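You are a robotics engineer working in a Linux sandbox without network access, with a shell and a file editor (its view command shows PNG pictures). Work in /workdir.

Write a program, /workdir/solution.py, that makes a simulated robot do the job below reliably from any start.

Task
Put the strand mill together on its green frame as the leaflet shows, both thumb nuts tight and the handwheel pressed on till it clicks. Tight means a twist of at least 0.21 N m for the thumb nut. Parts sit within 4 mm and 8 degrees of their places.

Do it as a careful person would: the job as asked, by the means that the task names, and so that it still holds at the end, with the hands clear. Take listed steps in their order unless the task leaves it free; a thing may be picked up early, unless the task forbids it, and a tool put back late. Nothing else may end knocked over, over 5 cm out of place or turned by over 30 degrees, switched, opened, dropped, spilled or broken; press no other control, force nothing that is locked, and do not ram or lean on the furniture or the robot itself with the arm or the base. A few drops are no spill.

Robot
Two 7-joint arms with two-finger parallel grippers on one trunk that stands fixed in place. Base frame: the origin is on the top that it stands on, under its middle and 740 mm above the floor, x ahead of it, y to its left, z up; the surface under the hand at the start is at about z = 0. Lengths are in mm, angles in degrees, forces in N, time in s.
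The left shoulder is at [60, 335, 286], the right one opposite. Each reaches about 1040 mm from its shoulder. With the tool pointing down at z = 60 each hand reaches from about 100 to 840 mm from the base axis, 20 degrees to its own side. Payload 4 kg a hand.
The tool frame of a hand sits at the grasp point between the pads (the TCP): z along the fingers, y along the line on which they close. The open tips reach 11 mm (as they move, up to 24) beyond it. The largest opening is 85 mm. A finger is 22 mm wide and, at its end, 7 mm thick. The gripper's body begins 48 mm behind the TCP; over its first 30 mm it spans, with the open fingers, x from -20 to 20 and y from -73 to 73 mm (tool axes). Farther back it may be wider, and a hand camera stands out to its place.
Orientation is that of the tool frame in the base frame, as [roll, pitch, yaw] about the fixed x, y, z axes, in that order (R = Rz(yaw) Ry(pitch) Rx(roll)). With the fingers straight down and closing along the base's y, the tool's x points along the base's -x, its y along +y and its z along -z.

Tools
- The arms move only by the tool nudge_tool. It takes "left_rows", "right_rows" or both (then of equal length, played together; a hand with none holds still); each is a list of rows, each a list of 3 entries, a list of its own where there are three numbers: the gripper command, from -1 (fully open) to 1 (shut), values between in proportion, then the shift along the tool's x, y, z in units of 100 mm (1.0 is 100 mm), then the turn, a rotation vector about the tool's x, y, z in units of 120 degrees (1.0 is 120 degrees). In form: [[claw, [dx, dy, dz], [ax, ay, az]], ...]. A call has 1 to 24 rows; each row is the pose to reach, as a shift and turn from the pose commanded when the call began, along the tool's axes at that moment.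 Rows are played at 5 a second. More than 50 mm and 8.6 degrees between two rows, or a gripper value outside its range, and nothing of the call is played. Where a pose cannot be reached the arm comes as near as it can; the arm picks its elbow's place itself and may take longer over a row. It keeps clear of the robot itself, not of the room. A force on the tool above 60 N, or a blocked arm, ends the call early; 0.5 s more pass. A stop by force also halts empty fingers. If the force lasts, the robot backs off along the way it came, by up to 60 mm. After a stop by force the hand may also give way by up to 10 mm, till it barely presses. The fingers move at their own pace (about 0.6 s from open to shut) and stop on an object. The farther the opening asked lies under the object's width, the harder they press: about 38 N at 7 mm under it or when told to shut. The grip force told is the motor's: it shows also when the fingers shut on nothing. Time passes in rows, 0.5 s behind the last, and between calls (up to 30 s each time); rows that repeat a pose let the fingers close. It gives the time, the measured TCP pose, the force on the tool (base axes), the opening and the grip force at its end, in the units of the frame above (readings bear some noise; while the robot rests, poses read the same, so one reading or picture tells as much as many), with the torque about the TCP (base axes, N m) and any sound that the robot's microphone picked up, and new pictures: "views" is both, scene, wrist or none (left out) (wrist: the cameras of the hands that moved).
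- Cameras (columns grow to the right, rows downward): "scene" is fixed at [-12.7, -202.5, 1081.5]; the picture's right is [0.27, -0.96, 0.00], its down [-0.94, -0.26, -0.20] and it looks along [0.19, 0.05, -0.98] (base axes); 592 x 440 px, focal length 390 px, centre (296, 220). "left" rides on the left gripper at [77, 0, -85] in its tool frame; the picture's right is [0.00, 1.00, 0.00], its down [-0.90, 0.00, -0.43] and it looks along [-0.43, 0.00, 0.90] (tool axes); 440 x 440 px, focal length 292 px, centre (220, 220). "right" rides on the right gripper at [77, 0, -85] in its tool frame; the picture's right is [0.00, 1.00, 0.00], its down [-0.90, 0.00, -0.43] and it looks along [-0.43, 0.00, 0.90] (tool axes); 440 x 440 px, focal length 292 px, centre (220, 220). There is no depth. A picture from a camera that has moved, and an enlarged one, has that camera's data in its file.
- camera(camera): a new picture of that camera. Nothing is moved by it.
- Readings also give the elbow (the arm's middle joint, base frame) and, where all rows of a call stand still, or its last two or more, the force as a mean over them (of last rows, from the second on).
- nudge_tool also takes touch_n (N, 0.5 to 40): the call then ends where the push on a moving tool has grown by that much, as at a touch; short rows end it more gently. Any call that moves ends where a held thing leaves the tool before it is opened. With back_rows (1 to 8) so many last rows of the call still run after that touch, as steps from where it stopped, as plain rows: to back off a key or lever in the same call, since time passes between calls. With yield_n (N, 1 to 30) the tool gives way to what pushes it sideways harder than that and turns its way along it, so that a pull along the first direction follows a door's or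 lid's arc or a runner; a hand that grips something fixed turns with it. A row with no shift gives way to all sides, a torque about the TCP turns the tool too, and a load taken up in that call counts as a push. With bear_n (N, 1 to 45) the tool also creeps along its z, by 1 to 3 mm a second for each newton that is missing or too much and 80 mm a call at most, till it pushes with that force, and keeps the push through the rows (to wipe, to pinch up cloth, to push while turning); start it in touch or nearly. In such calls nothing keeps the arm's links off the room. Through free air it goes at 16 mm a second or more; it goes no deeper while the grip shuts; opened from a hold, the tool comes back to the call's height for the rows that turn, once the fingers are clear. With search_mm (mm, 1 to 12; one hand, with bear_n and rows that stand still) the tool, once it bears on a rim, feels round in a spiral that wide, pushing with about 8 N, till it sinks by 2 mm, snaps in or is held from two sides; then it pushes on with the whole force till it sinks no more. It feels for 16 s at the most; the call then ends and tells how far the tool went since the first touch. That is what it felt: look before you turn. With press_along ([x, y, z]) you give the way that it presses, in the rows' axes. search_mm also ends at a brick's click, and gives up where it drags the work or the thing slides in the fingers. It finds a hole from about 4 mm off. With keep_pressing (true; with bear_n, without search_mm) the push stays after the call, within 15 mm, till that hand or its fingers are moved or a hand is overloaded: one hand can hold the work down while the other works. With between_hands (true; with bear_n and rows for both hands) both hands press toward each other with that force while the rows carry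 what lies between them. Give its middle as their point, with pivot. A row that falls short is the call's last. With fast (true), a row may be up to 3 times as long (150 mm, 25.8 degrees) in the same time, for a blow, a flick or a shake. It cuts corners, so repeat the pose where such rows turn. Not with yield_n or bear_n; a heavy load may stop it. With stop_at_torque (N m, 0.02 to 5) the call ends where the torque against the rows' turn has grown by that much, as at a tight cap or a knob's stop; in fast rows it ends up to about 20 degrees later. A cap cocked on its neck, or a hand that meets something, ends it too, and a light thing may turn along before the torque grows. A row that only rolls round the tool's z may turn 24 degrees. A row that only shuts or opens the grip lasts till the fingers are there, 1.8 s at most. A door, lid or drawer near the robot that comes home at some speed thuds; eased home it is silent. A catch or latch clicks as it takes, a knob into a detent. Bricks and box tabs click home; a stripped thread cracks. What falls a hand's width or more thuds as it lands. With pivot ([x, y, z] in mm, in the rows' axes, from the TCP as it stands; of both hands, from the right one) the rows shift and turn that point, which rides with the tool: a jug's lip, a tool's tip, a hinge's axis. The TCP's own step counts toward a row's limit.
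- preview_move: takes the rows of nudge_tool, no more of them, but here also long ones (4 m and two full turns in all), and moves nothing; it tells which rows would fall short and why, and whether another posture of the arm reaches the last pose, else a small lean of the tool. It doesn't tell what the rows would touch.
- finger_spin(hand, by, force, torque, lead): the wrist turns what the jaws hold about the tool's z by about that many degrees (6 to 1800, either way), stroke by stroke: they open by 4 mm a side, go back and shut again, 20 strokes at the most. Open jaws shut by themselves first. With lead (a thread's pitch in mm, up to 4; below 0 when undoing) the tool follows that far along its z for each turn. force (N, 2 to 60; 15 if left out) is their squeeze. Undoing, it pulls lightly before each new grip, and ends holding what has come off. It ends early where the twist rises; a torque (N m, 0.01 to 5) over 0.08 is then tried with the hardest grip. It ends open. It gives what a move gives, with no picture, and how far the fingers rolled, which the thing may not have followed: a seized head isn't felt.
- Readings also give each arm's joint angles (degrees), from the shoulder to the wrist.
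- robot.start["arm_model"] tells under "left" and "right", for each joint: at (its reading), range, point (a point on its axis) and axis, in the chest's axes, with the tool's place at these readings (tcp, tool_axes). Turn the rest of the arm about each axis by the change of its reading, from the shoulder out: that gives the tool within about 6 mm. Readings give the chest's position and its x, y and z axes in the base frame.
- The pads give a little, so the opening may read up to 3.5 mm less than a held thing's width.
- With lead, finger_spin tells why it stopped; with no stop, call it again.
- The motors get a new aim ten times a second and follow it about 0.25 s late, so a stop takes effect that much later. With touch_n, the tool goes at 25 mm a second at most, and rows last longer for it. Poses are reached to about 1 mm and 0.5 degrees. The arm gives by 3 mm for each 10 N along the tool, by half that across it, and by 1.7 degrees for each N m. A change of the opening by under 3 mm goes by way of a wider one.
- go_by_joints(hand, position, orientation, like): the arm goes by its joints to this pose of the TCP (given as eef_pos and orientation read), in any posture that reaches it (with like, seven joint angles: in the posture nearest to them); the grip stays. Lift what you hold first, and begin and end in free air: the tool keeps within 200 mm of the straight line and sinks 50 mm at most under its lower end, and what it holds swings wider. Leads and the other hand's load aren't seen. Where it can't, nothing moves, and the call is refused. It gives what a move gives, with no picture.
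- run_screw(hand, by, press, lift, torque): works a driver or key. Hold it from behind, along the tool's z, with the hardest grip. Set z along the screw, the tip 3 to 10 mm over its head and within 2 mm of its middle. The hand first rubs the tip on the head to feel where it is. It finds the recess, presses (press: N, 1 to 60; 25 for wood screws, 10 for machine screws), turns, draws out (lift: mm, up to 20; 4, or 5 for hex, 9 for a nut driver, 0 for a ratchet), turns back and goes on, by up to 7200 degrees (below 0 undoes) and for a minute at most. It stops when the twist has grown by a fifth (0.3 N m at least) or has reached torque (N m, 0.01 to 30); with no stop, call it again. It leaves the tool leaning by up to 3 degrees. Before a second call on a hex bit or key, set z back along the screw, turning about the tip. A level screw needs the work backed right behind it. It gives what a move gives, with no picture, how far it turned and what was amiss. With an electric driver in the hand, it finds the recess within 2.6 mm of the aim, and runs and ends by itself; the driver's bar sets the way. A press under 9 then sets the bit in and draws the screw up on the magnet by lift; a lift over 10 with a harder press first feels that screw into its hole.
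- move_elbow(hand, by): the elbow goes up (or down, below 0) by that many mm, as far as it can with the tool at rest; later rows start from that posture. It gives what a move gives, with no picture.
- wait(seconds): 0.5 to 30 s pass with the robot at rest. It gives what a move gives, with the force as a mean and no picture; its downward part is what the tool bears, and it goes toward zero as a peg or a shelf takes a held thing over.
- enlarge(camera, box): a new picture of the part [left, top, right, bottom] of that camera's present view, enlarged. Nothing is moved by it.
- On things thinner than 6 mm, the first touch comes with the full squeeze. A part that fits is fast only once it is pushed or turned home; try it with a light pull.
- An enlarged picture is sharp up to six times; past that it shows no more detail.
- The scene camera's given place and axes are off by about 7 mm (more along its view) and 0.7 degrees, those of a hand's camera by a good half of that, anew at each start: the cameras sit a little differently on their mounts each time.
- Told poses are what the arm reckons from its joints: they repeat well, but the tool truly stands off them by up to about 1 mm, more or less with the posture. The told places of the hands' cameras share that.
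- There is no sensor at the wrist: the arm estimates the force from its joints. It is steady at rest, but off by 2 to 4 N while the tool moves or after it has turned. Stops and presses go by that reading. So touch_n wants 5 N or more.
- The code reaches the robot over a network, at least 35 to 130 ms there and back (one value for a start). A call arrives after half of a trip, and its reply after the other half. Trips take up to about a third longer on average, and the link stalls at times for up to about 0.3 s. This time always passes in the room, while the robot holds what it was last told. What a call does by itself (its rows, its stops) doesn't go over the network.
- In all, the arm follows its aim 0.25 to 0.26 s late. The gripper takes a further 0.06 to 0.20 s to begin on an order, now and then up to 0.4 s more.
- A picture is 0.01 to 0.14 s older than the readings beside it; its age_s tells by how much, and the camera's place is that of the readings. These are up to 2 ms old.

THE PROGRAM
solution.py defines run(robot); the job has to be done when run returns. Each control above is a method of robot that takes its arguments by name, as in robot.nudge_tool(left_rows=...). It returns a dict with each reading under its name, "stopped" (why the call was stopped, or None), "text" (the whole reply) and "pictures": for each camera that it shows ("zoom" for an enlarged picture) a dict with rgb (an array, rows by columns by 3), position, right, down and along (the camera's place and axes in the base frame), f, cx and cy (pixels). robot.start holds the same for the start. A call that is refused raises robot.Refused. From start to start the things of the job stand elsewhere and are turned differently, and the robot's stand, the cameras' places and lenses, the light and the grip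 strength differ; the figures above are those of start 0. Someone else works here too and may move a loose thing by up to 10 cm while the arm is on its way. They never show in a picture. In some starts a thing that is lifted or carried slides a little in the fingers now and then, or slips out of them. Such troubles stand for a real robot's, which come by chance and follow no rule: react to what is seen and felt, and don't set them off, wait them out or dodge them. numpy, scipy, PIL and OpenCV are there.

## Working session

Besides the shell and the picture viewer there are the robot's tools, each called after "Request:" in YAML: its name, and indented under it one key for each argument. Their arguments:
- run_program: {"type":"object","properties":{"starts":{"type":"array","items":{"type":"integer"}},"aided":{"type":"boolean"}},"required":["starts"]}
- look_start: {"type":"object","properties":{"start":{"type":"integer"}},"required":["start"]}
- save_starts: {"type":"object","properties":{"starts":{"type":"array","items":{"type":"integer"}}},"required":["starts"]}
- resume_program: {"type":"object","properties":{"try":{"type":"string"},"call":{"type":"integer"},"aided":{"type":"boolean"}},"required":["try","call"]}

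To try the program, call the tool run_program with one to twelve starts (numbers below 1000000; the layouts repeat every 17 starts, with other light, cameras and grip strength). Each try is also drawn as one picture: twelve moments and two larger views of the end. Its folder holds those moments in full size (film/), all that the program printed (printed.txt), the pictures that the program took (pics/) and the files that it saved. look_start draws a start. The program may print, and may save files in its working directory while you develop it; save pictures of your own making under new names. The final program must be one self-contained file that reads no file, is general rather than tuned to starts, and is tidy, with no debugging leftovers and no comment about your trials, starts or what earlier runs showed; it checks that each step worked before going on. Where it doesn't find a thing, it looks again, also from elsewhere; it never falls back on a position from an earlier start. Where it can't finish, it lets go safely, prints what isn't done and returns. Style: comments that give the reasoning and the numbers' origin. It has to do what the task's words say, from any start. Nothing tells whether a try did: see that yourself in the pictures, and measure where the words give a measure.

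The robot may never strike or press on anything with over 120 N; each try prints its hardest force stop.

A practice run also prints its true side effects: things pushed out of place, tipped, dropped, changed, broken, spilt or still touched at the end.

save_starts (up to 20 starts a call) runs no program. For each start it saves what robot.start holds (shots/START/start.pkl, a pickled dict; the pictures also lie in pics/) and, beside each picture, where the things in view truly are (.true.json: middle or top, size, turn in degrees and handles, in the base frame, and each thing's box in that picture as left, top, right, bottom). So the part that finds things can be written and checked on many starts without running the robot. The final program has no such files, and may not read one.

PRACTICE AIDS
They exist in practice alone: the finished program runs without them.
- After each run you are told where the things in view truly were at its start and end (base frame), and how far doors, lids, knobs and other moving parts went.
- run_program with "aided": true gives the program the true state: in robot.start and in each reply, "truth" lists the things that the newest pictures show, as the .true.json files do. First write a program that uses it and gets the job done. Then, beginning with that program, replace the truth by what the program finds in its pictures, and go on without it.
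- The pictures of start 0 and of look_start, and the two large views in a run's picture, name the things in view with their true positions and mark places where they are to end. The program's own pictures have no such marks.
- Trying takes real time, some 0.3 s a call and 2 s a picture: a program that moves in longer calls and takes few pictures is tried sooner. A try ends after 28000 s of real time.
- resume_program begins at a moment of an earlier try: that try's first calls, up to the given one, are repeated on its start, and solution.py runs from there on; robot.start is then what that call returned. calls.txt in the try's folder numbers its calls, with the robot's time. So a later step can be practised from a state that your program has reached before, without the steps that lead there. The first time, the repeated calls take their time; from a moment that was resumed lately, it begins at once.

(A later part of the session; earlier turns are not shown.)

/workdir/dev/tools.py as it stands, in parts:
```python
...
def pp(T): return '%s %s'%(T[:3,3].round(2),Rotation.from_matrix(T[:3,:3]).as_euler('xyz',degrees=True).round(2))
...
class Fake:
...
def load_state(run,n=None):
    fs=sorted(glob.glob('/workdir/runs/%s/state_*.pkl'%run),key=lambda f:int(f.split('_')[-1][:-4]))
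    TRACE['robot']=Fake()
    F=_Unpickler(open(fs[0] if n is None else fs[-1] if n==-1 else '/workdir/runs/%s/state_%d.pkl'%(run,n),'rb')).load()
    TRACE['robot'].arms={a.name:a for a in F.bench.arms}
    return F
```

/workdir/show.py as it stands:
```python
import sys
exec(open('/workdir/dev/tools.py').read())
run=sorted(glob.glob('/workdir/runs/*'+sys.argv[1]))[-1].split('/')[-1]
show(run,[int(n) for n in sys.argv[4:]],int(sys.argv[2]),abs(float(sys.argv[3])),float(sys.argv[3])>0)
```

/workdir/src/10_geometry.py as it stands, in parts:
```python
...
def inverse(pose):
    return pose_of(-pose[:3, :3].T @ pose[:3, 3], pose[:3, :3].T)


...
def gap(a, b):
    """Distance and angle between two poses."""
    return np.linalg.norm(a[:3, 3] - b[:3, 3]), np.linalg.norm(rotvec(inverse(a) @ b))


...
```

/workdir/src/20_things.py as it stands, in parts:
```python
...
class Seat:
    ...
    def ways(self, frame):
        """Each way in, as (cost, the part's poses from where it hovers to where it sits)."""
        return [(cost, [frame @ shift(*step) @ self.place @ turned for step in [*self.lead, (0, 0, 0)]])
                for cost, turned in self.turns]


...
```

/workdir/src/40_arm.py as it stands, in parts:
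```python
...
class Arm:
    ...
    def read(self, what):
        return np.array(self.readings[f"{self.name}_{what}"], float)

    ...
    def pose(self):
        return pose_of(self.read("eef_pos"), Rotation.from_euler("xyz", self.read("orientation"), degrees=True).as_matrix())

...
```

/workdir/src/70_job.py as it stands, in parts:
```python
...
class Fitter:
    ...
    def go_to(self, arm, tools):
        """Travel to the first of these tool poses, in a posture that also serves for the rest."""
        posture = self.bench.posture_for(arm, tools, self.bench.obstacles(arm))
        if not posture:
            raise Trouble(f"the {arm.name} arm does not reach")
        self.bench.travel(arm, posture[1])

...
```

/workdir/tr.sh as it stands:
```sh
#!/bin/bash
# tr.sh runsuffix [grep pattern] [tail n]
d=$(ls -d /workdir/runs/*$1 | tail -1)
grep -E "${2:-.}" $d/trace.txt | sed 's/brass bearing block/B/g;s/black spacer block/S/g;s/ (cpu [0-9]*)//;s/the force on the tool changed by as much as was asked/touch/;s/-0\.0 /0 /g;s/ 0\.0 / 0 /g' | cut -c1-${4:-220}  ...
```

Request:
run_program:
  starts: [0,1,2,3,5,7]

```text
start 0: the program ran to its end; ended at 712 s after 339 calls; force stops 0; side effects: none; picture: runs/024_start0/film.png
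truly, at the start (base frame, mm): brass bearing block middle [46.0, -202.0, 8.0], turned 177.0 degrees; black spacer block middle [195.0, 176.0, 26.0], turned -56.0 degrees; brass bearing block middle [239.0, 246.0, 18.0], turned -90.0 degrees; brass bearing block middle [364.0, 187.0, 18.0], turned -52.0 degrees; black spacer block middle [154.0, -3.0, 16.0], turned -136.0 degrees; brass bearing block middle [339.0, 247.0, 18.0], turned -90.0 degrees; top plate middle [400.0, -76.0, 15.0], turned -91.0 degrees; silver grooved roller middle [224.0, -351.0, 32.0], turned 4.0 degrees; white grooved roller middle [291.0, -341.0, 32.0], turned -3.0 degrees; thumb nut middle [321.0, -145.0, 18.0], turned 176.0 degrees; thumb nut middle [411.0, -206.0, 8.0], turned 73.0 degrees; red handwheel middle [368.0, -429.0, 38.0], turned -179.0 degrees; mill leaflet middle [581.0, -108.0, 133.0], turned -81.0 degrees; block board middle [289.0, 176.0, 5.0], turned -90.0 degrees; roller board middle [299.0, -351.0, 17.0], turned -89.0 degrees
truly, at the end (base frame, mm): brass bearing block middle [271.0, -159.0, 42.0], turned -90.0 degrees; black spacer block middle [187.0, 175.0, 23.0], turned -51.0 degrees; brass bearing block middle [239.0, 246.0, 18.0], turned -90.0 degrees; brass bearing block middle [270.0, -20.0, 42.0], turned 90.0 degrees; black spacer block middle [270.0, -20.0, 65.0], turned -90.0 degrees; brass bearing block middle [339.0, 247.0, 18.0], turned -90.0 degrees; top plate middle [400.0, -76.0, 15.0], turned -91.0 degrees; silver grooved roller middle [270.0, -99.0, 49.0], turned 0.0 degrees; white grooved roller middle [291.0, -341.0, 32.0], turned 137.0 degrees; thumb nut middle [143.0, -85.0, 8.0], turned -11.0 degrees; thumb nut middle [411.0, -206.0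, 8.0], turned 73.0 degrees; red handwheel middle [368.0, -429.0, 38.0], turned -179.0 degrees; gold divider middle [219.0, -575.0, 22.0], turned -90.0 degrees; gold divider middle [255.0, -575.0, 22.0], turned -90.0 degrees; gold divider middle [291.0, -575.0, 22.0], turned -90.0 degrees; gold divider middle [327.0, -575.0, 22.0], turned -90.0 degrees
done: left lower bearing block
done: right lower bearing block
done: silver roller
done: left spacer block
right spacer block: stopped in row 3 (right hand): the held thing left the tool; the commanded pose is now the measured one
right spacer block: the black spacer block no longer lies where it did
right spacer block: the black spacer block no longer lies where it did
right spacer block: the black spacer block no longer lies where it did
right spacer block: the black spacer block no longer lies where it did
right spacer block: the black spacer block no longer lies where it did
right spacer block: the black spacer block no longer lies where it did
right spacer block: the black spacer block no longer lies where it did
right spacer block: the black spacer block no longer lies where it did
right spacer block: the black spacer block no longer lies where it did
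GIVE UP the right spacer block could not be fitted

start 1: the program ran to its end; ended at 1557 s after 599 calls; force stops 0; side effects: none; picture: runs/024_start1/film.png
truly, at the start (base frame, mm): brass bearing block middle [59.0, 216.0, 8.0], turned 1.0 degrees; black spacer block middle [223.0, 120.0, 26.0], turned 146.0 degrees; brass bearing block middle [281.0, 462.0, 18.0], turned -105.0 degrees; brass bearing block middle [90.0, 45.0, 8.0], turned -6.0 degrees; brass bearing block middle [377.0, 436.0, 18.0], turned -105.0 degrees; top plate middle [351.0, 149.0, 15.0], turned -80.0 degrees; silver grooved roller middle [186.0, -122.0, 32.0], turned 2.0 degrees; white grooved roller middle [253.0, -115.0, 32.0], turned -5.0 degrees; thumb nut middle [420.0, -116.0, 8.0], turned -89.0 degrees; thumb nut middle [369.0, 30.0, 8.0], turned -179.0 degrees; red handwheel middle [328.0, -206.0, 38.0], turned 179.0 degrees; mill leaflet middle [549.0, 132.0, 133.0], turned -90.0 degrees; block board middle [311.0, 381.0, 5.0], turned -105.0 degrees; roller board middle [261.0, -125.0, 17.0], turned -91.0 degrees
truly, at the end (base frame, mm): brass bearing block middle [220.0, 40.0, 42.0], turned -90.0 degrees; black spacer block middle [220.0, 40.0, 64.0], turned -90.0 degrees; brass bearing block middle [220.0, 40.0, 87.0], turned 90.0 degrees; top plate middle [221.0, 111.0, 109.0], turned 90.0 degrees; white grooved roller middle [220.0, 110.0, 80.0], turned 0.0 degrees; thumb nut middle [244.0, 40.0, 109.0], turned 131.0 degrees; thumb nut middle [196.0, 180.0, 109.0], turned 51.0 degrees; red handwheel middle [220.0, 4.0, 49.0], turned 180.0 degrees; red gift box middle [255.0, -605.0, 26.0], turned -90.0 degrees; orange laddu middle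 [263.0, -764.0, 23.0], turned -129.0 degrees; orange laddu middle [190.0, -764.0, 23.0], turned 90.0 degrees; cup of fried rings middle [336.0, -764.0, 20.0], turned 12.0 degrees; gift box leaflet middle [524.0, -715.0, 133.0], turned -90.0 degrees; square steel tray middle [263.0, -837.0, 6.0], turned -90.0 degrees; gold divider middle [241.0, -375.0, 22.0], turned -90.0 degrees; gold divider middle [205.0, -375.0, 22.0], turned -90.0 degrees
done: left lower bearing block
right lower bearing block: the brass bearing block has slipped out of the fingers
done: right lower bearing block
done: silver roller
done: left spacer block
done: right spacer block
done: white roller
done: left upper bearing block
done: right upper bearing block
done: top plate
left thumb nut: the thumb nut is not seen where it lay
done: left thumb nut
done: right thumb nut
done: handwheel

start 2: the program ran to its end; ended at 1420 s after 547 calls; force stops 0; side effects: none; picture: runs/024_start2/film.png
truly, at the start (base frame, mm): brass bearing block middle [340.0, 303.0, 18.0], turned -163.0 degrees; black spacer block middle [518.0, 344.0, 16.0], turned 104.0 degrees; brass bearing block middle [200.0, 425.0, 18.0], turned -72.0 degrees; brass bearing block middle [196.0, 144.0, 14.0], turned 130.0 degrees; black spacer block middle [111.0, 176.0, 16.0], turned 126.0 degrees; brass bearing block middle [295.0, 456.0, 18.0], turned -72.0 degrees; top plate middle [393.0, 99.0, 15.0], turned -85.0 degrees; silver grooved roller middle [191.0, -129.0, 32.0], turned 0.0 degrees; white grooved roller middle [259.0, -124.0, 32.0], turned -6.0 degrees; thumb nut middle [469.0, -207.0, 8.0], turned -29.0 degrees; thumb nut middle [283.0, 147.0, 18.0], turned -157.0 degrees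; red handwheel middle [330.0, -217.0, 38.0], turned 177.0 degrees; mill leaflet middle [590.0, 69.0, 133.0], turned -80.0 degrees; roller board middle [266.0, -134.0, 17.0], turned -93.0 degrees; block board middle [270.0, 374.0, 5.0], turned -72.0 degrees; gold divider middle [327.0, -375.0, 22.0], turned -90.0 degrees
truly, at the end (base frame, mm): brass bearing block middle [270.0, 40.0, 42.0], turned 90.0 degrees; black spacer block middle [270.0, 40.0, 64.0], turned -90.0 degrees; brass bearing block middle [271.0, 180.0, 87.0], turned -90.0 degrees; brass bearing block middle [270.0, 181.0, 42.0], turned -90.0 degrees; black spacer block middle [270.0, 181.0, 64.0], turned 90.0 degrees; brass bearing block middle [270.0, 40.0, 87.0], turned 90.0 degrees; top plate middle [270.0, 111.0, 109.0], turned 90.0 degrees; silver grooved roller middle [270.0, 103.0, 49.0], turned -180.0 degrees; white grooved roller middle [270.0, 110.0, 80.0], turned 0.0 degrees; thumb nut middle [294.0, 40.0, 109.0], turned -104.0 degrees; thumb nut middle [246.0, 180.0, 109.0], turned 72.0 degrees; red handwheel middle [270.0, 5.0, 49.0], turned 180.0 degrees; red gift box middle [305.0, -605.0, 26.0], turned -90.0 degrees; orange laddu middle [240.0, -764.0, 23.0], turned 90.0 degrees; orange laddu middle [313.0, -764.0, 23.0], turned -129.0 degrees; cup of fried rings middle [386.0, -764.0, 20.0], turned 12.0 degrees
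done: left lower bearing block
done: right lower bearing block
done: silver roller
done: left spacer block
done: right spacer block
done: white roller
done: left upper bearing block
done: right upper bearing block
done: top plate
done: left thumb nut
done: right thumb nut
done: handwheel

start 3: the program ran to its end; ended at 1452 s after 528 calls; force stops 0; side effects: none; picture: runs/024_start3/film.png
truly, at the start (base frame, mm): brass bearing block middle [411.0, 188.0, 8.0], turned 135.0 degrees; black spacer block middle [90.0, -217.0, 16.0], turned 33.0 degrees; brass bearing block middle [124.0, 171.0, 18.0], turned -78.0 degrees; brass bearing block middle [107.0, 11.0, 17.0], turned 122.0 degrees; black spacer block middle [464.0, 71.0, 16.0], turned 141.0 degrees; brass bearing block middle [221.0, 191.0, 18.0], turned -78.0 degrees; top plate middle [354.0, -151.0, 15.0], turned -90.0 degrees; silver grooved roller middle [183.0, -376.0, 32.0], turned 1.0 degrees; white grooved roller middle [250.0, -369.0, 32.0], turned -5.0 degrees; thumb nut middle [-7.0, -236.0, 8.0], turned -141.0 degrees; thumb nut middle [383.0, -374.0, 8.0], turned 139.0 degrees; red handwheel middle [323.0, -461.0, 38.0], turned 178.0 degrees; second light switch rocker middle [685.0, 137.0, 503.0], turned to 7.0 degrees (shut -7.0, open 7.0); light switch rocker middle [685.0, 164.0, 503.0], turned to 7.0 degrees (shut -7.0, open 7.0); mill leaflet middle [537.0, -210.0, 133.0], turned -86.0 degrees; roller board middle [258.0, -380.0, 17.0], turned -92.0 degrees
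truly, at the end (base frame, mm): brass bearing block middle [220.0, -210.0, 42.0], turned -90.0 degrees; black spacer block middle [220.0, -70.0, 64.0], turned 90.0 degrees; brass bearing block middle [220.0, -70.0, 87.0], turned 90.0 degrees; brass bearing block middle [220.0, -70.0, 42.0], turned 90.0 degrees; black spacer block middle [220.0, -210.0, 64.0], turned 90.0 degrees; brass bearing block middle [220.0, -210.0, 87.0], turned -90.0 degrees; top plate middle [221.0, -139.0, 109.0], turned -90.0 degrees; white grooved roller middle [220.0, -141.0, 80.0], turned 2.0 degrees; thumb nut middle [196.0, -70.0, 109.0], turned 14.0 degrees; thumb nut middle [244.0, -210.0, 109.0], turned -88.0 degrees; red handwheel middle [220.0, -246.0, 49.0], turned 27.0 degrees; gold divider middle [241.0, -625.0, 22.0], turned -90.0 degrees; gold divider middle [205.0, -625.0, 22.0], turned -90.0 degrees; gold divider middle [277.0, -625.0, 22.0], turned -90.0 degrees; gold divider middle [169.0, -625.0, 22.0], turned -90.0 degrees; divider rack middle [223.0, -625.0, 9.0], turned -90.0 degrees
truly, parts that move: second light switch rocker turns from -7 (shut) to 7 (open) degrees: 7 at the start, 7 to 7 on the way, 7 at the end; light switch rocker turns from -7 (shut) to 7 (open) degrees: 7 at the start, 7 to 7 on the way, 7 at the end
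done: left lower bearing block
done: right lower bearing block
done: silver roller
done: left spacer block
done: right spacer block
done: white roller
done: left upper bearing block
done: right upper bearing block
done: top plate
looking from elsewhere: the left arm has no clear way
looking from elsewhere: the left arm has no clear way
looking from elsewhere: the left arm has no clear way
looking from elsewhere: the left arm has no clear way
done: left thumb nut
done: right thumb nut
done: handwheel

start 5: the program crashed; ended at 1741 s after 632 calls; force stops 0; side effects: sm wheel is still touched; picture: runs/024_start5/film.png
truly, at the start (base frame, mm): brass bearing block middle [291.0, 426.0, 8.0], turned 145.0 degrees; black spacer block middle [105.0, 20.0, 16.0], turned 107.0 degrees; brass bearing block middle [211.0, 324.0, 18.0], turned -89.0 degrees; brass bearing block middle [356.0, 159.0, 18.0], turned -151.0 degrees; black spacer block middle [213.0, -21.0, 26.0], turned -79.0 degrees; brass bearing block middle [311.0, 325.0, 18.0], turned -89.0 degrees; top plate middle [326.0, 25.0, 15.0], turned -92.0 degrees; silver grooved roller middle [198.0, -238.0, 32.0], turned 2.0 degrees; white grooved roller middle [265.0, -233.0, 32.0], turned -5.0 degrees; thumb nut middle [325.0, -243.0, 18.0], turned 156.0 degrees; thumb nut middle [307.0, -100.0, 8.0], turned 0.0 degrees; red handwheel middle [337.0, -326.0, 38.0], turned 177.0 degrees; mill leaflet middle [537.0, 48.0, 133.0], turned -79.0 degrees; roller board middle [273.0, -243.0, 17.0], turned -93.0 degrees; block board middle [262.0, 254.0, 5.0], turned -89.0 degrees
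truly, at the end (base frame, mm): brass bearing block middle [221.0, -60.0, 42.0], turned -90.0 degrees; black spacer block middle [220.0, -60.0, 64.0], turned -90.0 degrees; brass bearing block middle [220.0, 80.0, 87.0], turned -90.0 degrees; brass bearing block middle [220.0, 81.0, 42.0], turned 90.0 degrees; black spacer block middle [220.0, 80.0, 64.0], turned -90.0 degrees; brass bearing block middle [220.0, -60.0, 87.0], turned 90.0 degrees; top plate middle [220.0, 11.0, 109.0], turned -90.0 degrees; silver grooved roller middle [220.0, 2.0, 49.0], turned 0.0 degrees; thumb nut middle [244.0, -60.0, 109.0], turned -95.0 degrees; thumb nut middle [196.0, 80.0, 109.0], turned -108.0 degrees; red handwheel middle [311.0, -322.0, 134.0], turned -178.0 degrees; roller board middle [273.0, -243.0, 17.0], turned -93.0 degrees; gold divider middle [277.0, -475.0, 22.0], turned -90.0 degrees; gold divider middle [241.0, -475.0, 22.0], turned -90.0 degrees; gold divider middle [205.0, -475.0, 22.0], turned -90.0 degrees; divider rack middle [223.0, -475.0, 9.0], turned -90.0 degrees

done: white roller
done: left upper bearing block
done: right upper bearing block
done: top plate
done: left thumb nut
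done: right thumb nut
handwheel: go_by_joints was refused: it found no way there; nothing moved
handwheel: go_by_joints was refused: it found no way there; nothing moved
handwheel: go_by_joints was refused: it found no way there; nothing moved
handwheel: go_by_joints was refused: it found no way there; nothing moved
handwheel: go_by_joints was refused: it found no way there; nothing moved
handwheel: go_by_joints was refused: it found no way there; nothing moved
handwheel: go_by_joints was refused: it found no way there; nothing moved
handwheel: go_by_joints was refused: it found no way there; nothing moved
handwheel: go_by_joints was refused: it found no way there; nothing moved
handwheel: go_by_joints was refused: it found no way there; nothing moved
GIVE UP the handwheel could not be fitted
Traceback (most recent call last):
  File "solution.py", line 2013, in run
    fitter.free_hands()
    ~~~~~~~~~~~~~~~~~^^
  File "solution.py", line 2001, in free_hands
    _free(self)
    ~~~~~^^^^^^
  File "solution.py", line 1811, in free_hands
    self.set_down(arm, way or [shift(z=HOVER) @ arm.held.pose, arm.held.pose])
    ~~~~~~~~~~~~~^^^^^^^^^^^^^^^^^^^^^^^^^^^^^^^^^^^^^^^^^^^^^^^^^^^^^^^^^^^^^
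  File "solution.py", line 1780, in set_down
    self.go_to(arm, [step @ inverse(arm.hold) for step in way])
    ~~~~~~~~~~^^^^^^^^^^^^^^^^^^^^^^^^^^^^^^^^^^^^^^^^^^^^^^^^^
  File "solution.py", line 1732, in go_to
    self.bench.travel(arm, posture[1])
    ~~~~~~~~~~~~~~~~~^^^^^^^^^^^^^^^^^
  File "solution.py", line 1213, in travel
    stopped = arm.swing(way.pop(0))
  File "solution.py", line 1034, in swing
    stopped = self.call("go_by_joints", hand=self.name, position=target[:3, 3].tolist(),
              ~~~~~~~~~^^^^^^^^^^^^^^^^^^^^^^^^^^^^^^^^^^^^^^^^^^^^^^^^^^^^^^^^^^^^^^^^^
  File "solution.py", line 1001, in call
    raise Trouble(f"{control} was refused: {refusal}") from None
<run_path>.Trouble: go_by_joints was refused: it found no way there; nothing moved

start 7: the program ran to its end; ended at 562 s after 259 calls; force stops 0; side effects: none; picture: runs/024_start7/film.png
truly, at the start (base frame, mm): brass bearing block middle [149.0, 122.0, 8.0], turned -66.0 degrees; black spacer block middle [376.0, 69.0, 26.0], turned 94.0 degrees; brass bearing block middle [280.0, 209.0, 18.0], turned -82.0 degrees; brass bearing block middle [194.0, -124.0, 14.0], turned 96.0 degrees; black spacer block middle [462.0, 332.0, 16.0], turned -106.0 degrees; brass bearing block middle [380.0, 223.0, 18.0], turned -82.0 degrees; top plate middle [429.0, -70.0, 15.0], turned -84.0 degrees; silver grooved roller middle [212.0, -338.0, 32.0], turned 12.0 degrees; white grooved roller middle [277.0, -319.0, 32.0], turned 5.0 degrees; thumb nut middle [290.0, -71.0, 18.0], turned -137.0 degrees; thumb nut middle [450.0, -235.0, 8.0], turned 134.0 degrees; red handwheel middle [365.0, -396.0, 38.0], turned -172.0 degrees; block board middle [339.0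, 147.0, 5.0], turned -82.0 degrees; mill leaflet middle [624.0, -70.0, 133.0], turned -87.0 degrees; roller board middle [286.0, -327.0, 17.0], turned -82.0 degrees; window lid middle [465.0, -575.0, 17.0], turned -90.0 degrees
truly, at the end (base frame, mm): brass bearing block middle [149.0, 122.0, 8.0], turned -66.0 degrees; black spacer block middle [376.0, 69.0, 26.0], turned 94.0 degrees; brass bearing block middle [280.0, 209.0, 18.0], turned -82.0 degrees; brass bearing block middle [194.0, -124.0, 14.0], turned 96.0 degrees; black spacer block middle [462.0, 332.0, 16.0], turned -106.0 degrees; brass bearing block middle [380.0, 223.0, 18.0], turned -82.0 degrees; top plate middle [429.0, -70.0, 15.0], turned -84.0 degrees; silver grooved roller middle [212.0, -338.0, 32.0], turned 12.0 degrees; white grooved roller middle [277.0, -319.0, 32.0], turned 5.0 degrees; thumb nut middle [282.0, -109.0, 18.0], turned 142.0 degrees; thumb nut middle [450.0, -235.0, 8.0], turned 134.0 degrees; red handwheel middle [365.0, -396.0, 38.0], turned -172.0 degrees; gold divider middle [219.0, -575.0, 22.0], turned -90.0 degrees; gold divider middle [255.0, -575.0, 22.0], turned -90.0 degrees; gold divider middle [291.0, -575.0, 22.0], turned -90.0 degrees; gold divider middle [327.0, -575.0, 22.0], turned -90.0 degrees
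left lower bearing block: stopped (left hand): the held thing left the tool; the commanded pose is now the measured one
left lower bearing block: no grip reaches the thumb nut
left lower bearing block: the thumb nut no longer lies where it did
left lower bearing block: no grip reaches the thumb nut
left lower bearing block: the thumb nut no longer lies where it did
left lower bearing block: the thumb nut no longer lies where it did
left lower bearing block: the thumb nut no longer lies where it did
left lower bearing block: the thumb nut no longer lies where it did
left lower bearing block: the thumb nut no longer lies where it did
left lower bearing block: the thumb nut no longer lies where it did
GIVE UP the left lower bearing block could not be fitted
```

```bash
cd /workdir; for d in runs/024_*; do echo $d; ./tr.sh $(basename $d) 'TROUBLE|END|GIVE' 30 200; done
```

```text
runs/024_start0
TROUBLE stopped in row 3 (right hand): the held thing left the tool; the commanded pose is now the measured one
TROUBLE the S no longer lies where it did
TROUBLE the S no longer lies where it did
TROUBLE the S no longer lies where it did
TROUBLE the S no longer lies where it did
TROUBLE the S no longer lies where it did
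TROUBLE the S no longer lies where it did
TROUBLE the S no longer lies where it did
TROUBLE the S no longer lies where it did
TROUBLE the S no longer lies where it did
GIVE UP 336 the right spacer block could not be fitted
END 339 712.00 [right spacer block white roller left upper bearing block right upper bearing block top plate left thumb nut right thumb nut handwheel]
runs/024_start1
TROUBLE the B has slipped out of the fingers
TROUBLE the thumb nut is not seen where it lay
END 599 1556.60 []
runs/024_start2
END 547 1419.80 []
runs/024_start3
END 528 1451.50 []
runs/024_start5
TROUBLE the S does not go down
TROUBLE the S does not go down
TROUBLE go_by_joints was refused: it found no way there; nothing moved
TROUBLE go_by_joints was refused: it found no way there; nothing moved
TROUBLE go_by_joints was refused: it found no way there; nothing moved
TROUBLE go_by_joints was refused: it found no way there; nothing moved
TROUBLE go_by_joints was refused: it found no way there; nothing moved
TROUBLE go_by_joints was refused: it found no way there; nothing moved
TROUBLE go_by_joints was refused: it found no way there; nothing moved
TROUBLE go_by_joints was refused: it found no way there; nothing moved
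TROUBLE go_by_joints was refused: it found no way there; nothing moved
TROUBLE go_by_joints was refused: it found no way there; nothing moved
GIVE UP 630 the handwheel could not be fitted
runs/024_start7
TROUBLE stopped (left hand): the held thing left the tool; the commanded pose is now the measured one
TROUBLE no grip reaches the thumb nut
TROUBLE the thumb nut no longer lies where it did
TROUBLE no grip reaches the thumb nut
TROUBLE the thumb nut no longer lies where it did
TROUBLE the thumb nut no longer lies where it did
TROUBLE the thumb nut no longer lies where it did
TROUBLE the thumb nut no longer lies where it did
TROUBLE the thumb nut no longer lies where it did
TROUBLE the thumb nut no longer lies where it did
GIVE UP 256 the left lower bearing block could not be fitted
END 259 561.70 [left lower bearing block right lower bearing block silver roller left spacer block right spacer block white roller left upper bearing block right upper bearing block top plate left thu
```

```bash
cd /workdir && ./tr.sh 024_start0 '.' 400 200 | sed -n '/STEP right spacer/,$p' | head -40; echo; ./tr.sh 024_start7 '.' 400 200 | sed -n '/STEP/,$p' | grep -v '^plan.*None' | head -50
```

```text
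STEP right spacer block 217 465.50
try 217
inspect S <194.2 175.3 23.0 | 0 0 34.5> <194.8 175.5 24.1 | -0.2 0.2 -145.7> #55
inspect S <194.2 175.3 23.0 | 0 0 34.5> <195.7 175.9 25.7 | -0.1 0.3 -145.7> #56
inspected <195.3 175.9 25.5 | 0 0 -145.7> 9.69
plan S [right <0 0 26.0 | 180.0 0 180.0> 18.00 36.00] 2.67 864
approach 90.00 <194.7 175.6 25.2 | 0 0.1 -145.9> 1.00 #57
approach 45 <195.3 175.8 25.0 | -0.1 0.1 -145.8> 1.00 #58
shut 17.90 18.00 <195.3 176.3 51.1 | -180.0 0 34.4> <195.3 175.7 51.0 | -179.9 -0.1 34.2> [0.60 0.70 -0.80]
call 237 nudge_tool stopped in row 3 (right hand): the held thing left the tool []
TROUBLE stopped in row 3 (right hand): the held thing left the tool; the commanded pose is now the measured one
try 237
search [304.82 -5.83 10.00] [32.00 33.91] [S] None #59
search [183.76 175.45 10.00] [65.11 19.19] [S] [S <185.0 176.6 21.4 | 1.1 -14.8 39.2>] #60
inspect S <185.0 176.6 21.4 | 1.1 -14.8 39.2> None #61
inspect S <185.0 176.6 21.4 | 1.1 -14.8 39.2> None #62
TROUBLE the S no longer lies where it did
try 249
search [302.61 -2.49 10.00] [33.96 39.76] [S] None #63
search [183.86 174.18 10.00] [67.28 19.45] [S] [S <185.5 176.0 21.0 | -179.0 -14.7 39.3>] #64
inspect S <185.5 176.0 21.0 | -179.0 -14.7 39.3> None #65
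inspect S <185.5 176.0 21.0 | -179.0 -14.7 39.3> None #66
TROUBLE the S no longer lies where it did
try 260
search [303.39 -2.23 10.00] [33.93 35.95] [S] None #67
search [183.85 174.45 10.00] [67.22 19.82] [S] [S <185.4 175.9 21.6 | -179.2 -14.8 39.2>] #68
inspect S <185.4 175.9 21.6 | -179.2 -14.8 39.2> None #69
inspect S <185.4 175.9 21.6 | -179.2 -14.8 39.2> None #70
TROUBLE the S no longer lies where it did
try 271
search [303.50 -2.15 10.00] [33.92 33.97] [S] None #71
search [183.56 174.98 10.00] [67.35 19.09] [S] [S <185.3 176.3 21.4 | -179.2 -14.8 39.3>] #72
inspect S <185.3 176.3 21.4 | -179.2 -14.8 39.3> None #73
inspect S <185.3 176.3 21.4 | -179.2 -14.8 39.3> None #74
TROUBLE the S no longer lies where it did
try 282
search [304.54 -1.58 10.00] [32.09 34.11] [S] None #75
search [183.58 174.03 10.00] [66.02 19.64] [S] [S <185.4 175.7 21.2 | 1.2 -14.8 39.2>] #76
inspect S <185.4 175.7 21.2 | 1.2 -14.8 39.2> None #77
inspect S <185.4 175.7 21.2 | 1.2 -14.8 39.2> None #78

STEP left lower bearing block 93 209.50
try 93
inspect thumb nut <288.8 -74.0 18.5 | 0 0 -30.7> <289.1 -70.9 25.7 | 1.1 2.0 1.5> #22
inspect thumb nut <288.8 -74.0 18.5 | 0 0 -30.7> <289.4 -71.2 24.1 | 0 -0.3 0.8> #23
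inspected <289.2 -70.8 25.0 | 0 0 -116.2> 9.98
plan thumb nut [left <0 0 11.5 | -180.0 0 -150.0> 28.00 46.00] 0.06 13608
plan thumb nut [left <0 0 11.5 | 180.0 0 -70.0> 28.00 46.00] 0.00 3240
approach 90.00 <289.0 -71.6 24.6 | -0.1 0.1 -116.3> 1.00 #24
approach 45 <289.3 -71.4 24.4 | 0 0 -116.3> 1.00 #25
shut 27.50 28.00 <289.5 -71.8 36.0 | 179.9 -0.4 93.7> <289.3 -71.4 36.0 | -180.0 0 93.7> [0.30 -0.10 1.10]
hold <0.5 -0.3 -0.9 | -0.5 -0.3 -0.0> [1.00 1.00 1.00 1.00 1.00 1.00 0.50 0.80] 27.50 #26
call 112 go_by_joints stopped (left hand): the held thing left the tool []
TROUBLE stopped (left hand): the held thing left the tool; the commanded pose is now the measured one
try 112
search [312.49 -172.34 10.00] [19.09 34.40] [thumb nut] None #27
search [286.60 -143.79 10.00] [28.63 11.46] [thumb nut] None #28
search [281.70 -112.31 10.00] [30.52 32.45] [thumb nut] None #29
search [225.65 -182.29 10.00] [17.19 11.47] [thumb nut] None #30
search [277.21 -110.22 10.00] [31.36 29.04] [thumb nut] [thumb nut <278.3 -109.0 6.5 | -175.1 0.1 37.1>] #31
inspect thumb nut <278.7 -109.5 6.5 | -180.0 0 37.8> <280.1 -107.2 7.7 | 173.2 -1.5 -167.0> #32
inspect thumb nut <278.7 -109.5 6.5 | -180.0 0 37.8> None #33
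inspected <280.1 -107.2 7.7 | -173.1 0 25.2> 5.99
TROUBLE no grip reaches the thumb nut
try 128
inspect thumb nut <280.1 -107.2 7.7 | -173.1 0 25.2> None #34
inspect thumb nut <280.1 -107.2 7.7 | -173.1 0 25.2> None #35
TROUBLE the thumb nut no longer lies where it did
try 135
search [310.42 -174.78 10.00] [20.94 26.66] [thumb nut] None #36
search [281.42 -111.20 10.00] [32.38 32.38] [thumb nut] None #37
search [276.60 -109.25 10.00] [28.65 28.75] [thumb nut] None #38
search [307.56 -10.64 10.00] [28.56 38.10] [thumb nut] None #39
search [281.73 -113.81 10.00] [32.40 30.51] [thumb nut] [thumb nut <280.4 -111.7 5.9 | -179.9 -0.5 179.1>] #40
inspect thumb nut <280.5 -111.7 5.9 | -180.0 0 99.5> None #41
inspect thumb nut <280.5 -111.7 5.9 | -180.0 0 99.5> <281.4 -110.0 5.9 | -174.5 1.2 152.8> #42
inspected <281.4 -110.0 5.9 | -174.4 0 165.6> 4.59
TROUBLE no grip reaches the thumb nut
try 154
inspect thumb nut <281.4 -110.0 5.9 | -174.4 0 165.6> None #43
inspect thumb nut <281.4 -110.0 5.9 | -174.4 0 165.6> None #44
TROUBLE the thumb nut no longer lies where it did
try 159
search [313.95 -177.06 10.00] [17.14 20.97] [thumb nut] None #45
search [280.30 -110.55 10.00] [30.48 32.38] [thumb nut] None #46
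search [277.93 -110.39 10.00] [28.63 28.76] [thumb nut] None #47
search [305.33 -8.09 10.00] [34.30 32.40] [thumb nut] None #48
search [282.37 -113.51 10.00] [32.35 33.70] [thumb nut] [thumb nut <281.1 -111.2 5.9 | -179.9 -0.3 179.6>] #49
inspect thumb nut <281.2 -111.1 5.9 | -180.0 0 108.6> None #50
inspect thumb nut <281.2 -111.1 5.9 | -180.0 0 108.6> None #51
TROUBLE the thumb nut no longer lies where it did
```

```bash
cd /workdir && python3 show.py 024_start0 3 1 60 61 62 && cp tmp/m.png tmp/m1.png && python3 show.py 024_start7 3 1 29 31 32 33 34 35
```

```text
(no output)
```

View /workdir/tmp/m1.png

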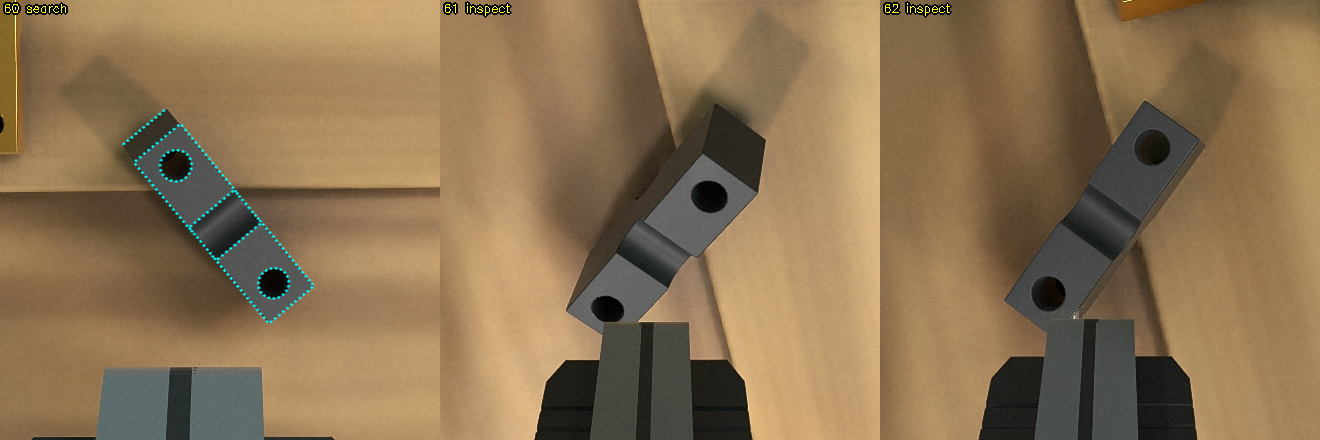

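View /workdir/tmp/m.png

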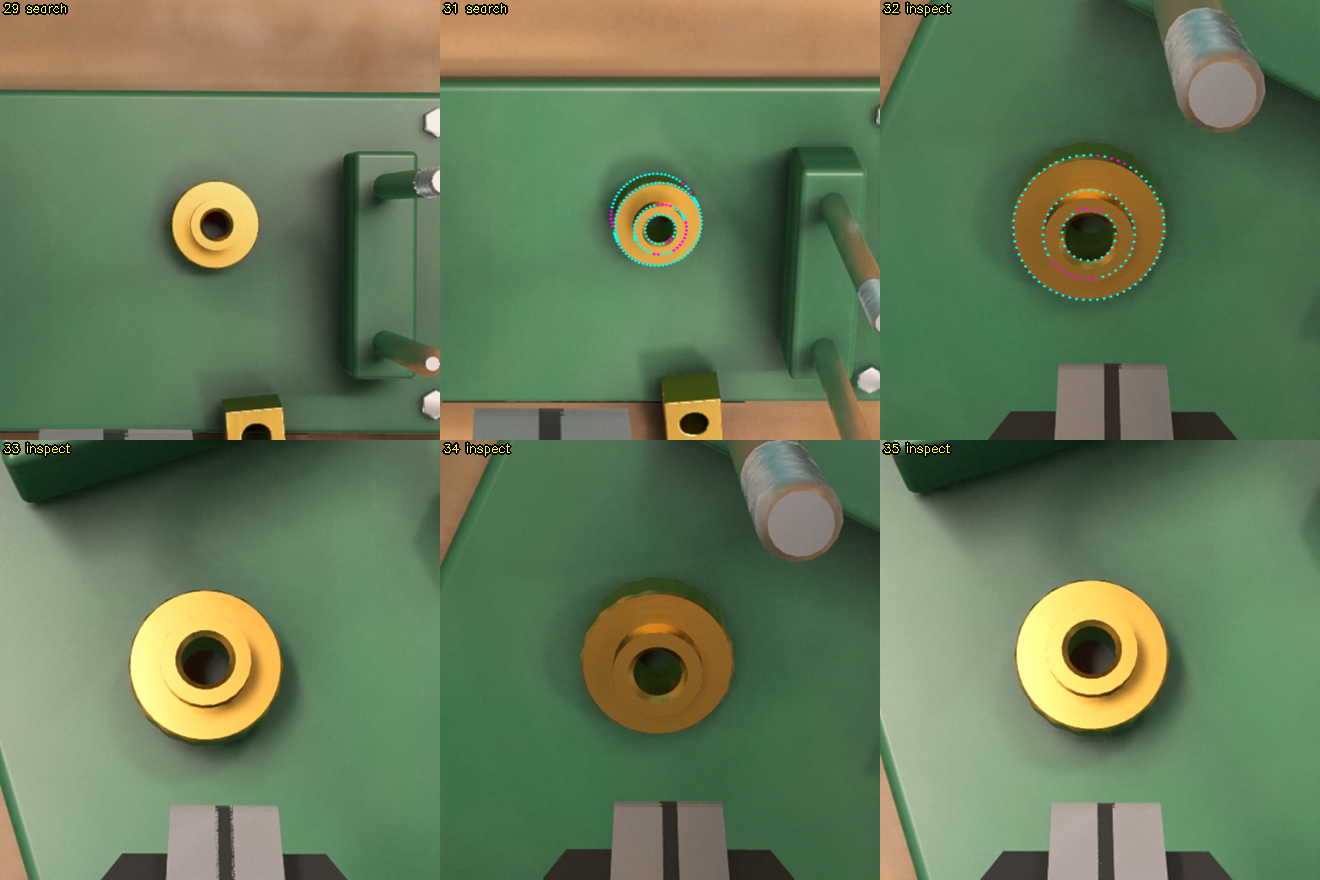

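```bash
cd /workdir && ./tr.sh 024_start5 '.' 900 170 | sed -n '/STEP left spacer/,/STEP white/p' | grep -vE '^(approach|inspect |search)' | sed 's/\[[0-9. ]\{30,\}\]//' | head -70; echo;  ./tr.sh 024_start5 '.' 900 170 | sed -n '/STEP handwheel/,$p' | head -14
```

```text
STEP left spacer block 208 492.50
try 208
inspected <252.8 204.9 25.5 | 0 0 0.0> 10.07
plan S [right <0 0 26.0 | 180.0 0 180.0> 18.00 36.00] 2.67 864
shut 18.00 18.00 <252.9 204.5 51.7 | 180.0 0 180.0> <252.9 204.2 51.5 | 179.9 0 -179.9> [2.40 0.00 2.00]
hold <-0.3 -1.0 0.2 | -0.5 -0.2 0.3>  18.00 #58
hold <0 0 0 | 0 -0.1 0.1>  18.00 #59
sight <-0.9 -1.6 -2.9 | -0.1 0 -0.7> 0.66 #60
call 237 nudge_tool stopped in row 9 (right hand): touch []
felt <-0.8 68.8 64.6 | -0.3 -0.2 -0.5> 3.15 [-4.80 -0.40 -0.10]
hold <0.2 0.1 -0.4 | 0.3 0.2 0.6>  18.00 #61
hold <-0.2 0 0.2 | -0.2 -0.2 -0.0>  18.00 #62
sight <-0.5 -1.5 -3.5 | -0.1 0.1 -0.7> 0.59 #63
call 244 nudge_tool stopped in row 5 (right hand): touch []
felt <1.4 69.2 135.7 | 0.2 0.4 -0.8> 74.83 [0.70 0.30 1.40]
call 245 nudge_tool stopped in row 2 (right hand): it sank and bears again, or is held from two sides [the right tool went since the first touch: [-3.0, -1.2, -70.8]]
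felt <-1.3 68.0 64.6 | -0.1 -0.3 -1.0> 3.73 [1.40 0.90 0.40]
call 246 nudge_tool stopped in row 2 (right hand): it sank and bears again, or is held from two sides [the right tool went since the first touch: [-0.8, 0.8, 0.2]]
hold <0 0 0 | 0 0 -0.0>  18.00 #64
hold <0.1 0 -0.3 | -0.4 0.2 0.0>  18.00 #65
sight <-0.6 -1.5 -3.2 | -0.2 0.4 -0.5> 0.62 #66
call 252 nudge_tool stopped in row 5 (right hand): touch []
felt <1.5 69.3 136.0 | -0.2 0.5 -0.5> 75.01 [1.90 0.40 -0.60]
call 253 nudge_tool stopped in row 2 (right hand): it sank and bears again, or is held from two sides [the right tool went since the first touch: [-3.7, -1.6, -70.9]]
felt <-1.9 68.4 64.8 | 0.5 -0.1 -0.9> 3.81 [0.70 1.50 -0.20]
hold <0 -0.1 -0.5 | -0.4 0.4 0.0>  18.00 #67
TROUBLE the S does not go down
try 256
hold <-0.2 0.1 0.5 | 0.4 -0.2 -0.1>  18.00 #68
set down <287.8 205.4 51.8 | -179.3 0.5 -179.5> <287.5 205.1 51.3 | -179.1 0.3 -179.2> [-0.70 -1.60 3.30]
inspected <105.2 20.2 15.5 | 0 0 -163.4> -0.14
plan S [right <-7.5 0 25.6 | 180.0 10.0 180.0> 18.00 36.00] 5.20 864
shut 18.00 18.00 <111.7 22.9 40.9 | 179.9 10.4 16.7> <111.9 22.9 40.7 | 179.7 10.2 16.7> [-0.20 -0.80 0.80]
hold <0.2 -0.7 0 | -0.3 0 0.2>  18.00 #73
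hold <0.1 -0.3 -0.1 | -0.1 0 0.5>  18.00 #74
sight <-0.1 -0.9 -4.7 | 0 0.2 -0.6> 0.62 #75
call 290 nudge_tool stopped in row 4 (right hand): touch []
felt <1.2 69.4 135.6 | 0.1 0.1 -0.5> 75.71 [-1.10 -1.30 0.90]
call 291 nudge_tool stopped in row 2 (right hand): it sank and bears again, or is held from two sides [the right tool went since the first touch: [-2.6, -1.2, -71.1]]
felt <-1.0 68.2 64.5 | 0.4 -0.3 -0.7> 4.61 [-0.40 -0.60 2.00]
call 292 nudge_tool stopped in row 2 (right hand): it sank and bears again, or is held from two sides [the right tool went since the first touch: [-1.0, -0.8, 0.2]]
hold <-0.1 0 -0.4 | -0.4 0.7 0.1>  18.00 #76
hold <0.1 0 0.3 | 0.3 -0.7 -0.1>  18.00 #77
sight <0.1 -1.0 -4.4 | 0.1 0.2 -0.4> 0.61 #78
call 298 nudge_tool stopped in row 5 (right hand): touch []
felt <1.0 69.0 135.5 | 0.1 0.4 -0.4> 75.34 [-1.10 1.20 -0.30]
call 299 nudge_tool stopped in row 2 (right hand): it sank and bears again, or is held from two sides [the right tool went since the first touch: [-2.7, -0.3, -70.7]]
felt <-1.1 68.7 64.5 | 0.2 -0.9 -0.8> 4.24 [-2.10 -0.80 -0.40]
hold <-0.3 0 0.2 | -0.2 0.4 -0.0>  18.00 #79
hold <0 0 -0.4 | 0 0.5 0.0>  18.00 #80
sight <-0.5 -0.8 -4.2 | 0.2 0.1 -0.1> 0.59 #81
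call 307 nudge_tool stopped in row 9 (right hand): touch []
felt <-0.6 68.5 64.5 | 0.3 0 -0.1> 3.90 [-1.10 1.90 0.10]
call 308 nudge_tool stopped in row 2 (right hand): it sank and bears again, or is held from two sides [the right tool went since the first touch: [-1.2, -1.2, 0.0]]
hold <-0.3 0.1 0.1 | 0.1 0.4 0.1>  18.00 #82
TROUBLE the S does not go down
try 310
hold <0.3 0 0 | 0 -0.5 -0.0>  18.00 #83
call 318 nudge_tool stopped in row 8 (right hand): touch []
set down <76.4 157.1 40.7 | -179.4 10.9 -179.2> <76.6 157.1 40.8 | -179.2 10.7 -179.2> [-0.10 -1.50 -0.30]
inspected <288.4 205.9 25.5 | 0 0 -0.3> 10.05
plan S [right <0 0 26.0 | 180.0 0 180.0> 18.00 36.00] 2.67 864
shut 18.00 18.00 <288.7 205.2 52.0 | 180.0 0.2 179.9> <288.7 205.2 51.6 | 179.9 0 179.9> [-1.00 -1.20 0.90]
hold <0 -1.0 0.4 | -0.4 -0.1 0.4>  18.00 #88
hold <0.1 0.1 -0.1 | 0.3 0.1 0.0>  18.00 #89
sight <-1.3 -0.5 2.5 | 0 0 -0.4> 0.87 #90
felt <-1.2 69.9 64.8 | 0.2 -0.1 179.5> -2.13 [-1.20 0.30 1.70]
confirm S <0.9 1.0 -0.2 | 0.5 0.1 -0.4> 0.99 #91
STEP right spacer block 349 845.90
try 349

STEP handwheel 589 1674.80
try 589
inspect handwheel <339.1 -315.3 37.6 | 0 0.0 -3.4> <338.0 -314.2 37.8 | -0.2 2.2 -3.5> #156
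inspect handwheel <339.1 -315.3 37.6 | 0 0.0 -3.4> <338.4 -314.6 37.1 | 0.4 2.6 -3.5> #157
inspected <338.2 -314.3 37.7 | 0 0.0 -3.5> 10.07
plan handwheel [left <-2.7 -5.9 10.2 | -164.8 9.7 -87.4> 56.00 74.00] 4.46 7090
approach 90.00 <338.6 -314.9 37.6 | 0.4 0.1 -2.6> 0.86 #158
approach 45 <338.2 -314.9 37.9 | 0.7 0.2 -2.6> 0.87 #159
shut 55.50 56.00 <335.0 -320.7 47.4 | -165.3 10.3 -90.0> <335.2 -320.8 48.0 | -165.0 10.3 -90.0> [0.90 0.80 -0.40]
hold <-1.0 -0.3 -0.6 | -0.1 2.0 -0.2> [0.94 0.85 0.94 0.94 0.87 0.94 0.33 0.48] 55.50 #160
TROUBLE go_by_joints was refused: it found no way there; nothing moved
try 612
TROUBLE go_by_joints was refused: it found no way there; nothing moved
try 614
```

```bash
cd /workdir && python3 show.py 024_start5 3 1 59 60 75 && grep -h '^sight' runs/024_*/trace.txt | sed 's/[<>|]//g' | awk '{printf "%s,%s,%s(%s) ", $2,$3,$4,$8} END {print ""}'; grep -h '^mount' runs/024_*/trace.txt | cut -c1-110; cat > tmp/a.py <<'E'
exec(open('/workdir/dev/tools.py').read())
F=load_state('024_start5',612);b=F.bench;arm=b.arms[0]
print(arm.joints,pp(arm.pose))
old=Fake.go_by_joints
def g(s,hand,like,**k):
    print(np.round(like,1),np.round(k['position'],1),np.round(k['orientation'],1));return old(s,hand,like,**k)
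Fake.go_by_joints=g
way=min((w for c,w in F.seats[-1].ways(b.frame)),key=lambda w:gap(w[0],arm.pose@arm.hold)[1])
F.go_to(arm,[s@inverse(arm.hold) for s in way])
print(arm.chain.low,arm.chain.high)
E
python3 tmp/a.py; tail -25 runs/024_start5/calls.txt | head -8
```

```text
0.2,-1.0,0.6(0.85) 0.4,0.3,-0.9(0.88) 0.4,-1.3,1.5(0.93) 1.2,0.4,1.6(0.93) -0.3,-0.5,1.3(0.82) -0.0,-0.7,1.7(0.87) -0.1,0.7,0.6(0.97) -0.9,0.3,1.9(0.80) -0.8,-0.4,1.2(0.85) 0.1,0.5,0.7(0.98) 0.2,0.9,0.1(0.90) -0.2,0.1,0.9(0.95) 0.3,0.6,0.7(0.95) -0.3,-0.5,1.0(0.94) -0.6,0.5,0.0(0.96) -0.4,1.2,-1.1(0.96) 0.4,-0.1,1.1(0.81) 0.1,-0.4,1.1(0.86) -0.2,0.5,0.5(0.96) 0.5,0.5,1.6(0.87) 0.7,-0.4,2.1(0.86) -0.1,0.3,0.9(0.97) 0.4,-0.0,0.6(0.90) -0.6,0.2,0.3(0.96) 0.2,1.0,0.2(0.96) 0.2,0.1,0.5(0.99) -0.4,0.7,-0.4(0.97) -0.4,0.7,-0.6(0.98) 0.1,-1.3,0.3(0.82) -0.2,0.9,-0.9(0.84) -0.6,-0.0,1.9(0.99) 0.3,-1.1,-1.7(0.72) 0.3,-0.5,-0.1(0.66) 0.1,1.0,-0.7(0.86) -0.5,-0.5,2.3(1.00) 0.7,0.0,0.2(0.92) 0.3,-0.1,0.1(0.97) 0.7,0.8,-0.6(0.91) -0.2,1.0,3.3(0.96) 0.1,-0.8,-0.4(0.92) -0.2,0.0,-1.0(0.95) -0.6,-2.7,-1.1(0.81) -0.8,-0.5,1.1(0.92) -0.9,-1.3,0.9(0.92) -0.9,-1.6,-2.9(0.66) -0.5,-1.5,-3.5(0.59) -0.6,-1.5,-3.2(0.62) -0.1,-0.9,-4.7(0.62) 0.1,-1.0,-4.4(0.61) -0.5,-0.8,-4.2(0.59) -1.3,-0.5,2.5(0.87) -0.0,0.7,-0.9(0.79) -0.7,-2.3,0.8(0.94) -2.0,-1.1,-0.0(0.91) -0.8,-1.2,0.6(0.88) -1.0,-0.7,-0.8(0.70) -0.4,-1.3,-0.1(0.68) -1.0,-1.0,-2.0(0.66) 
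mount right <3.8 1.6 -1.4 | 0.1 -0.1 0.2> 7 <269.5 -89.8 0.8 | -0.0 0.2 -0.0> (cpu 9)
mount left <-0.7 0.2 5.6 | -0.4 0.2 -0.1> 7 <270.7 -89.3 0.4 | 0.1 -0.0 0.3> (cpu 10)
mount right <0.2 -1.3 -4.2 | -0.0 -0.4 -0.1> 7 <220.0 108.4 1.2 | -0.2 0.1 -0.1> (cpu 11)
mount left <-0.3 2.5 4.5 | -0.3 0.0 0.1> 7 <220.0 109.7 0.6 | -0.0 0.1 0.1> (cpu 12)
mount right <0.5 0.4 2.1 | -0.1 -0.1 0.2> 7 <270.2 109.6 1.0 | -0.0 0.1 0.0> (cpu 11)
mount left <-3.5 -1.5 -1.7 | 0.1 0.2 0.1> 7 <269.7 109.7 1.0 | -0.0 0.2 0.2> (cpu 12)
mount right <0.3 -1.3 3.1 | -0.1 -0.3 -0.0> 7 <220.2 -140.4 0.8 | -0.1 0.1 -0.1> (cpu 9)
mount left <-0.1 2.4 -1.8 | 0.3 -0.3 0.3> 7 <219.8 -139.7 1.9 | -0.0 0.2 0.1> (cpu 11)
mount right <2.0 1.2 -9.0 | -0.1 -0.2 0.9> 7 <221.8 10.4 1.5 | -0.0 0.0 -1.1> (cpu 10)
mount left <-0.9 4.5 2.0 | 0.2 0.0 -0.4> 7 <221.0 11.3 0.7 | 0.3 -0.3 0.5> (cpu 12)
mount right <2.0 -0.3 -6.6 | 0.0 -0.4 0.2> 7 <269.1 -90.3 1.9 | -0.0 0.3 -0.4> (cpu 10)
mount left <-2.0 -1.6 -5.8 | -0.0 0.1 -0.3> 7 <269.1 -90.4 1.2 | -0.1 0.1 0.0> (cpu 11)
[ 77.1  77.   36.6   1.5 -18.2 107.1  20. ] [ 308.7 -317.3  143.8] [-164.6   10.2  -90.2]
[80.1 38.3 -1.4 89.  19.4 64.  -2.7] [ 218.  -110.9  133.3] [-164.6   11.6  -87.3]
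[-175. -126. -175.    2. -175. -117. -175.] [175. 126. 175. 145. 175. 117. 175.]
597 1691.8 s enlarge
598 1697.9 s nudge_tool
599 1702.5 s go_by_joints
600 1707.0 s go_by_joints
601 1709.6 s go_by_joints
602 1712.0 s go_by_joints
603 1712.8 s nudge_tool
604 1712.9 s enlarge
```

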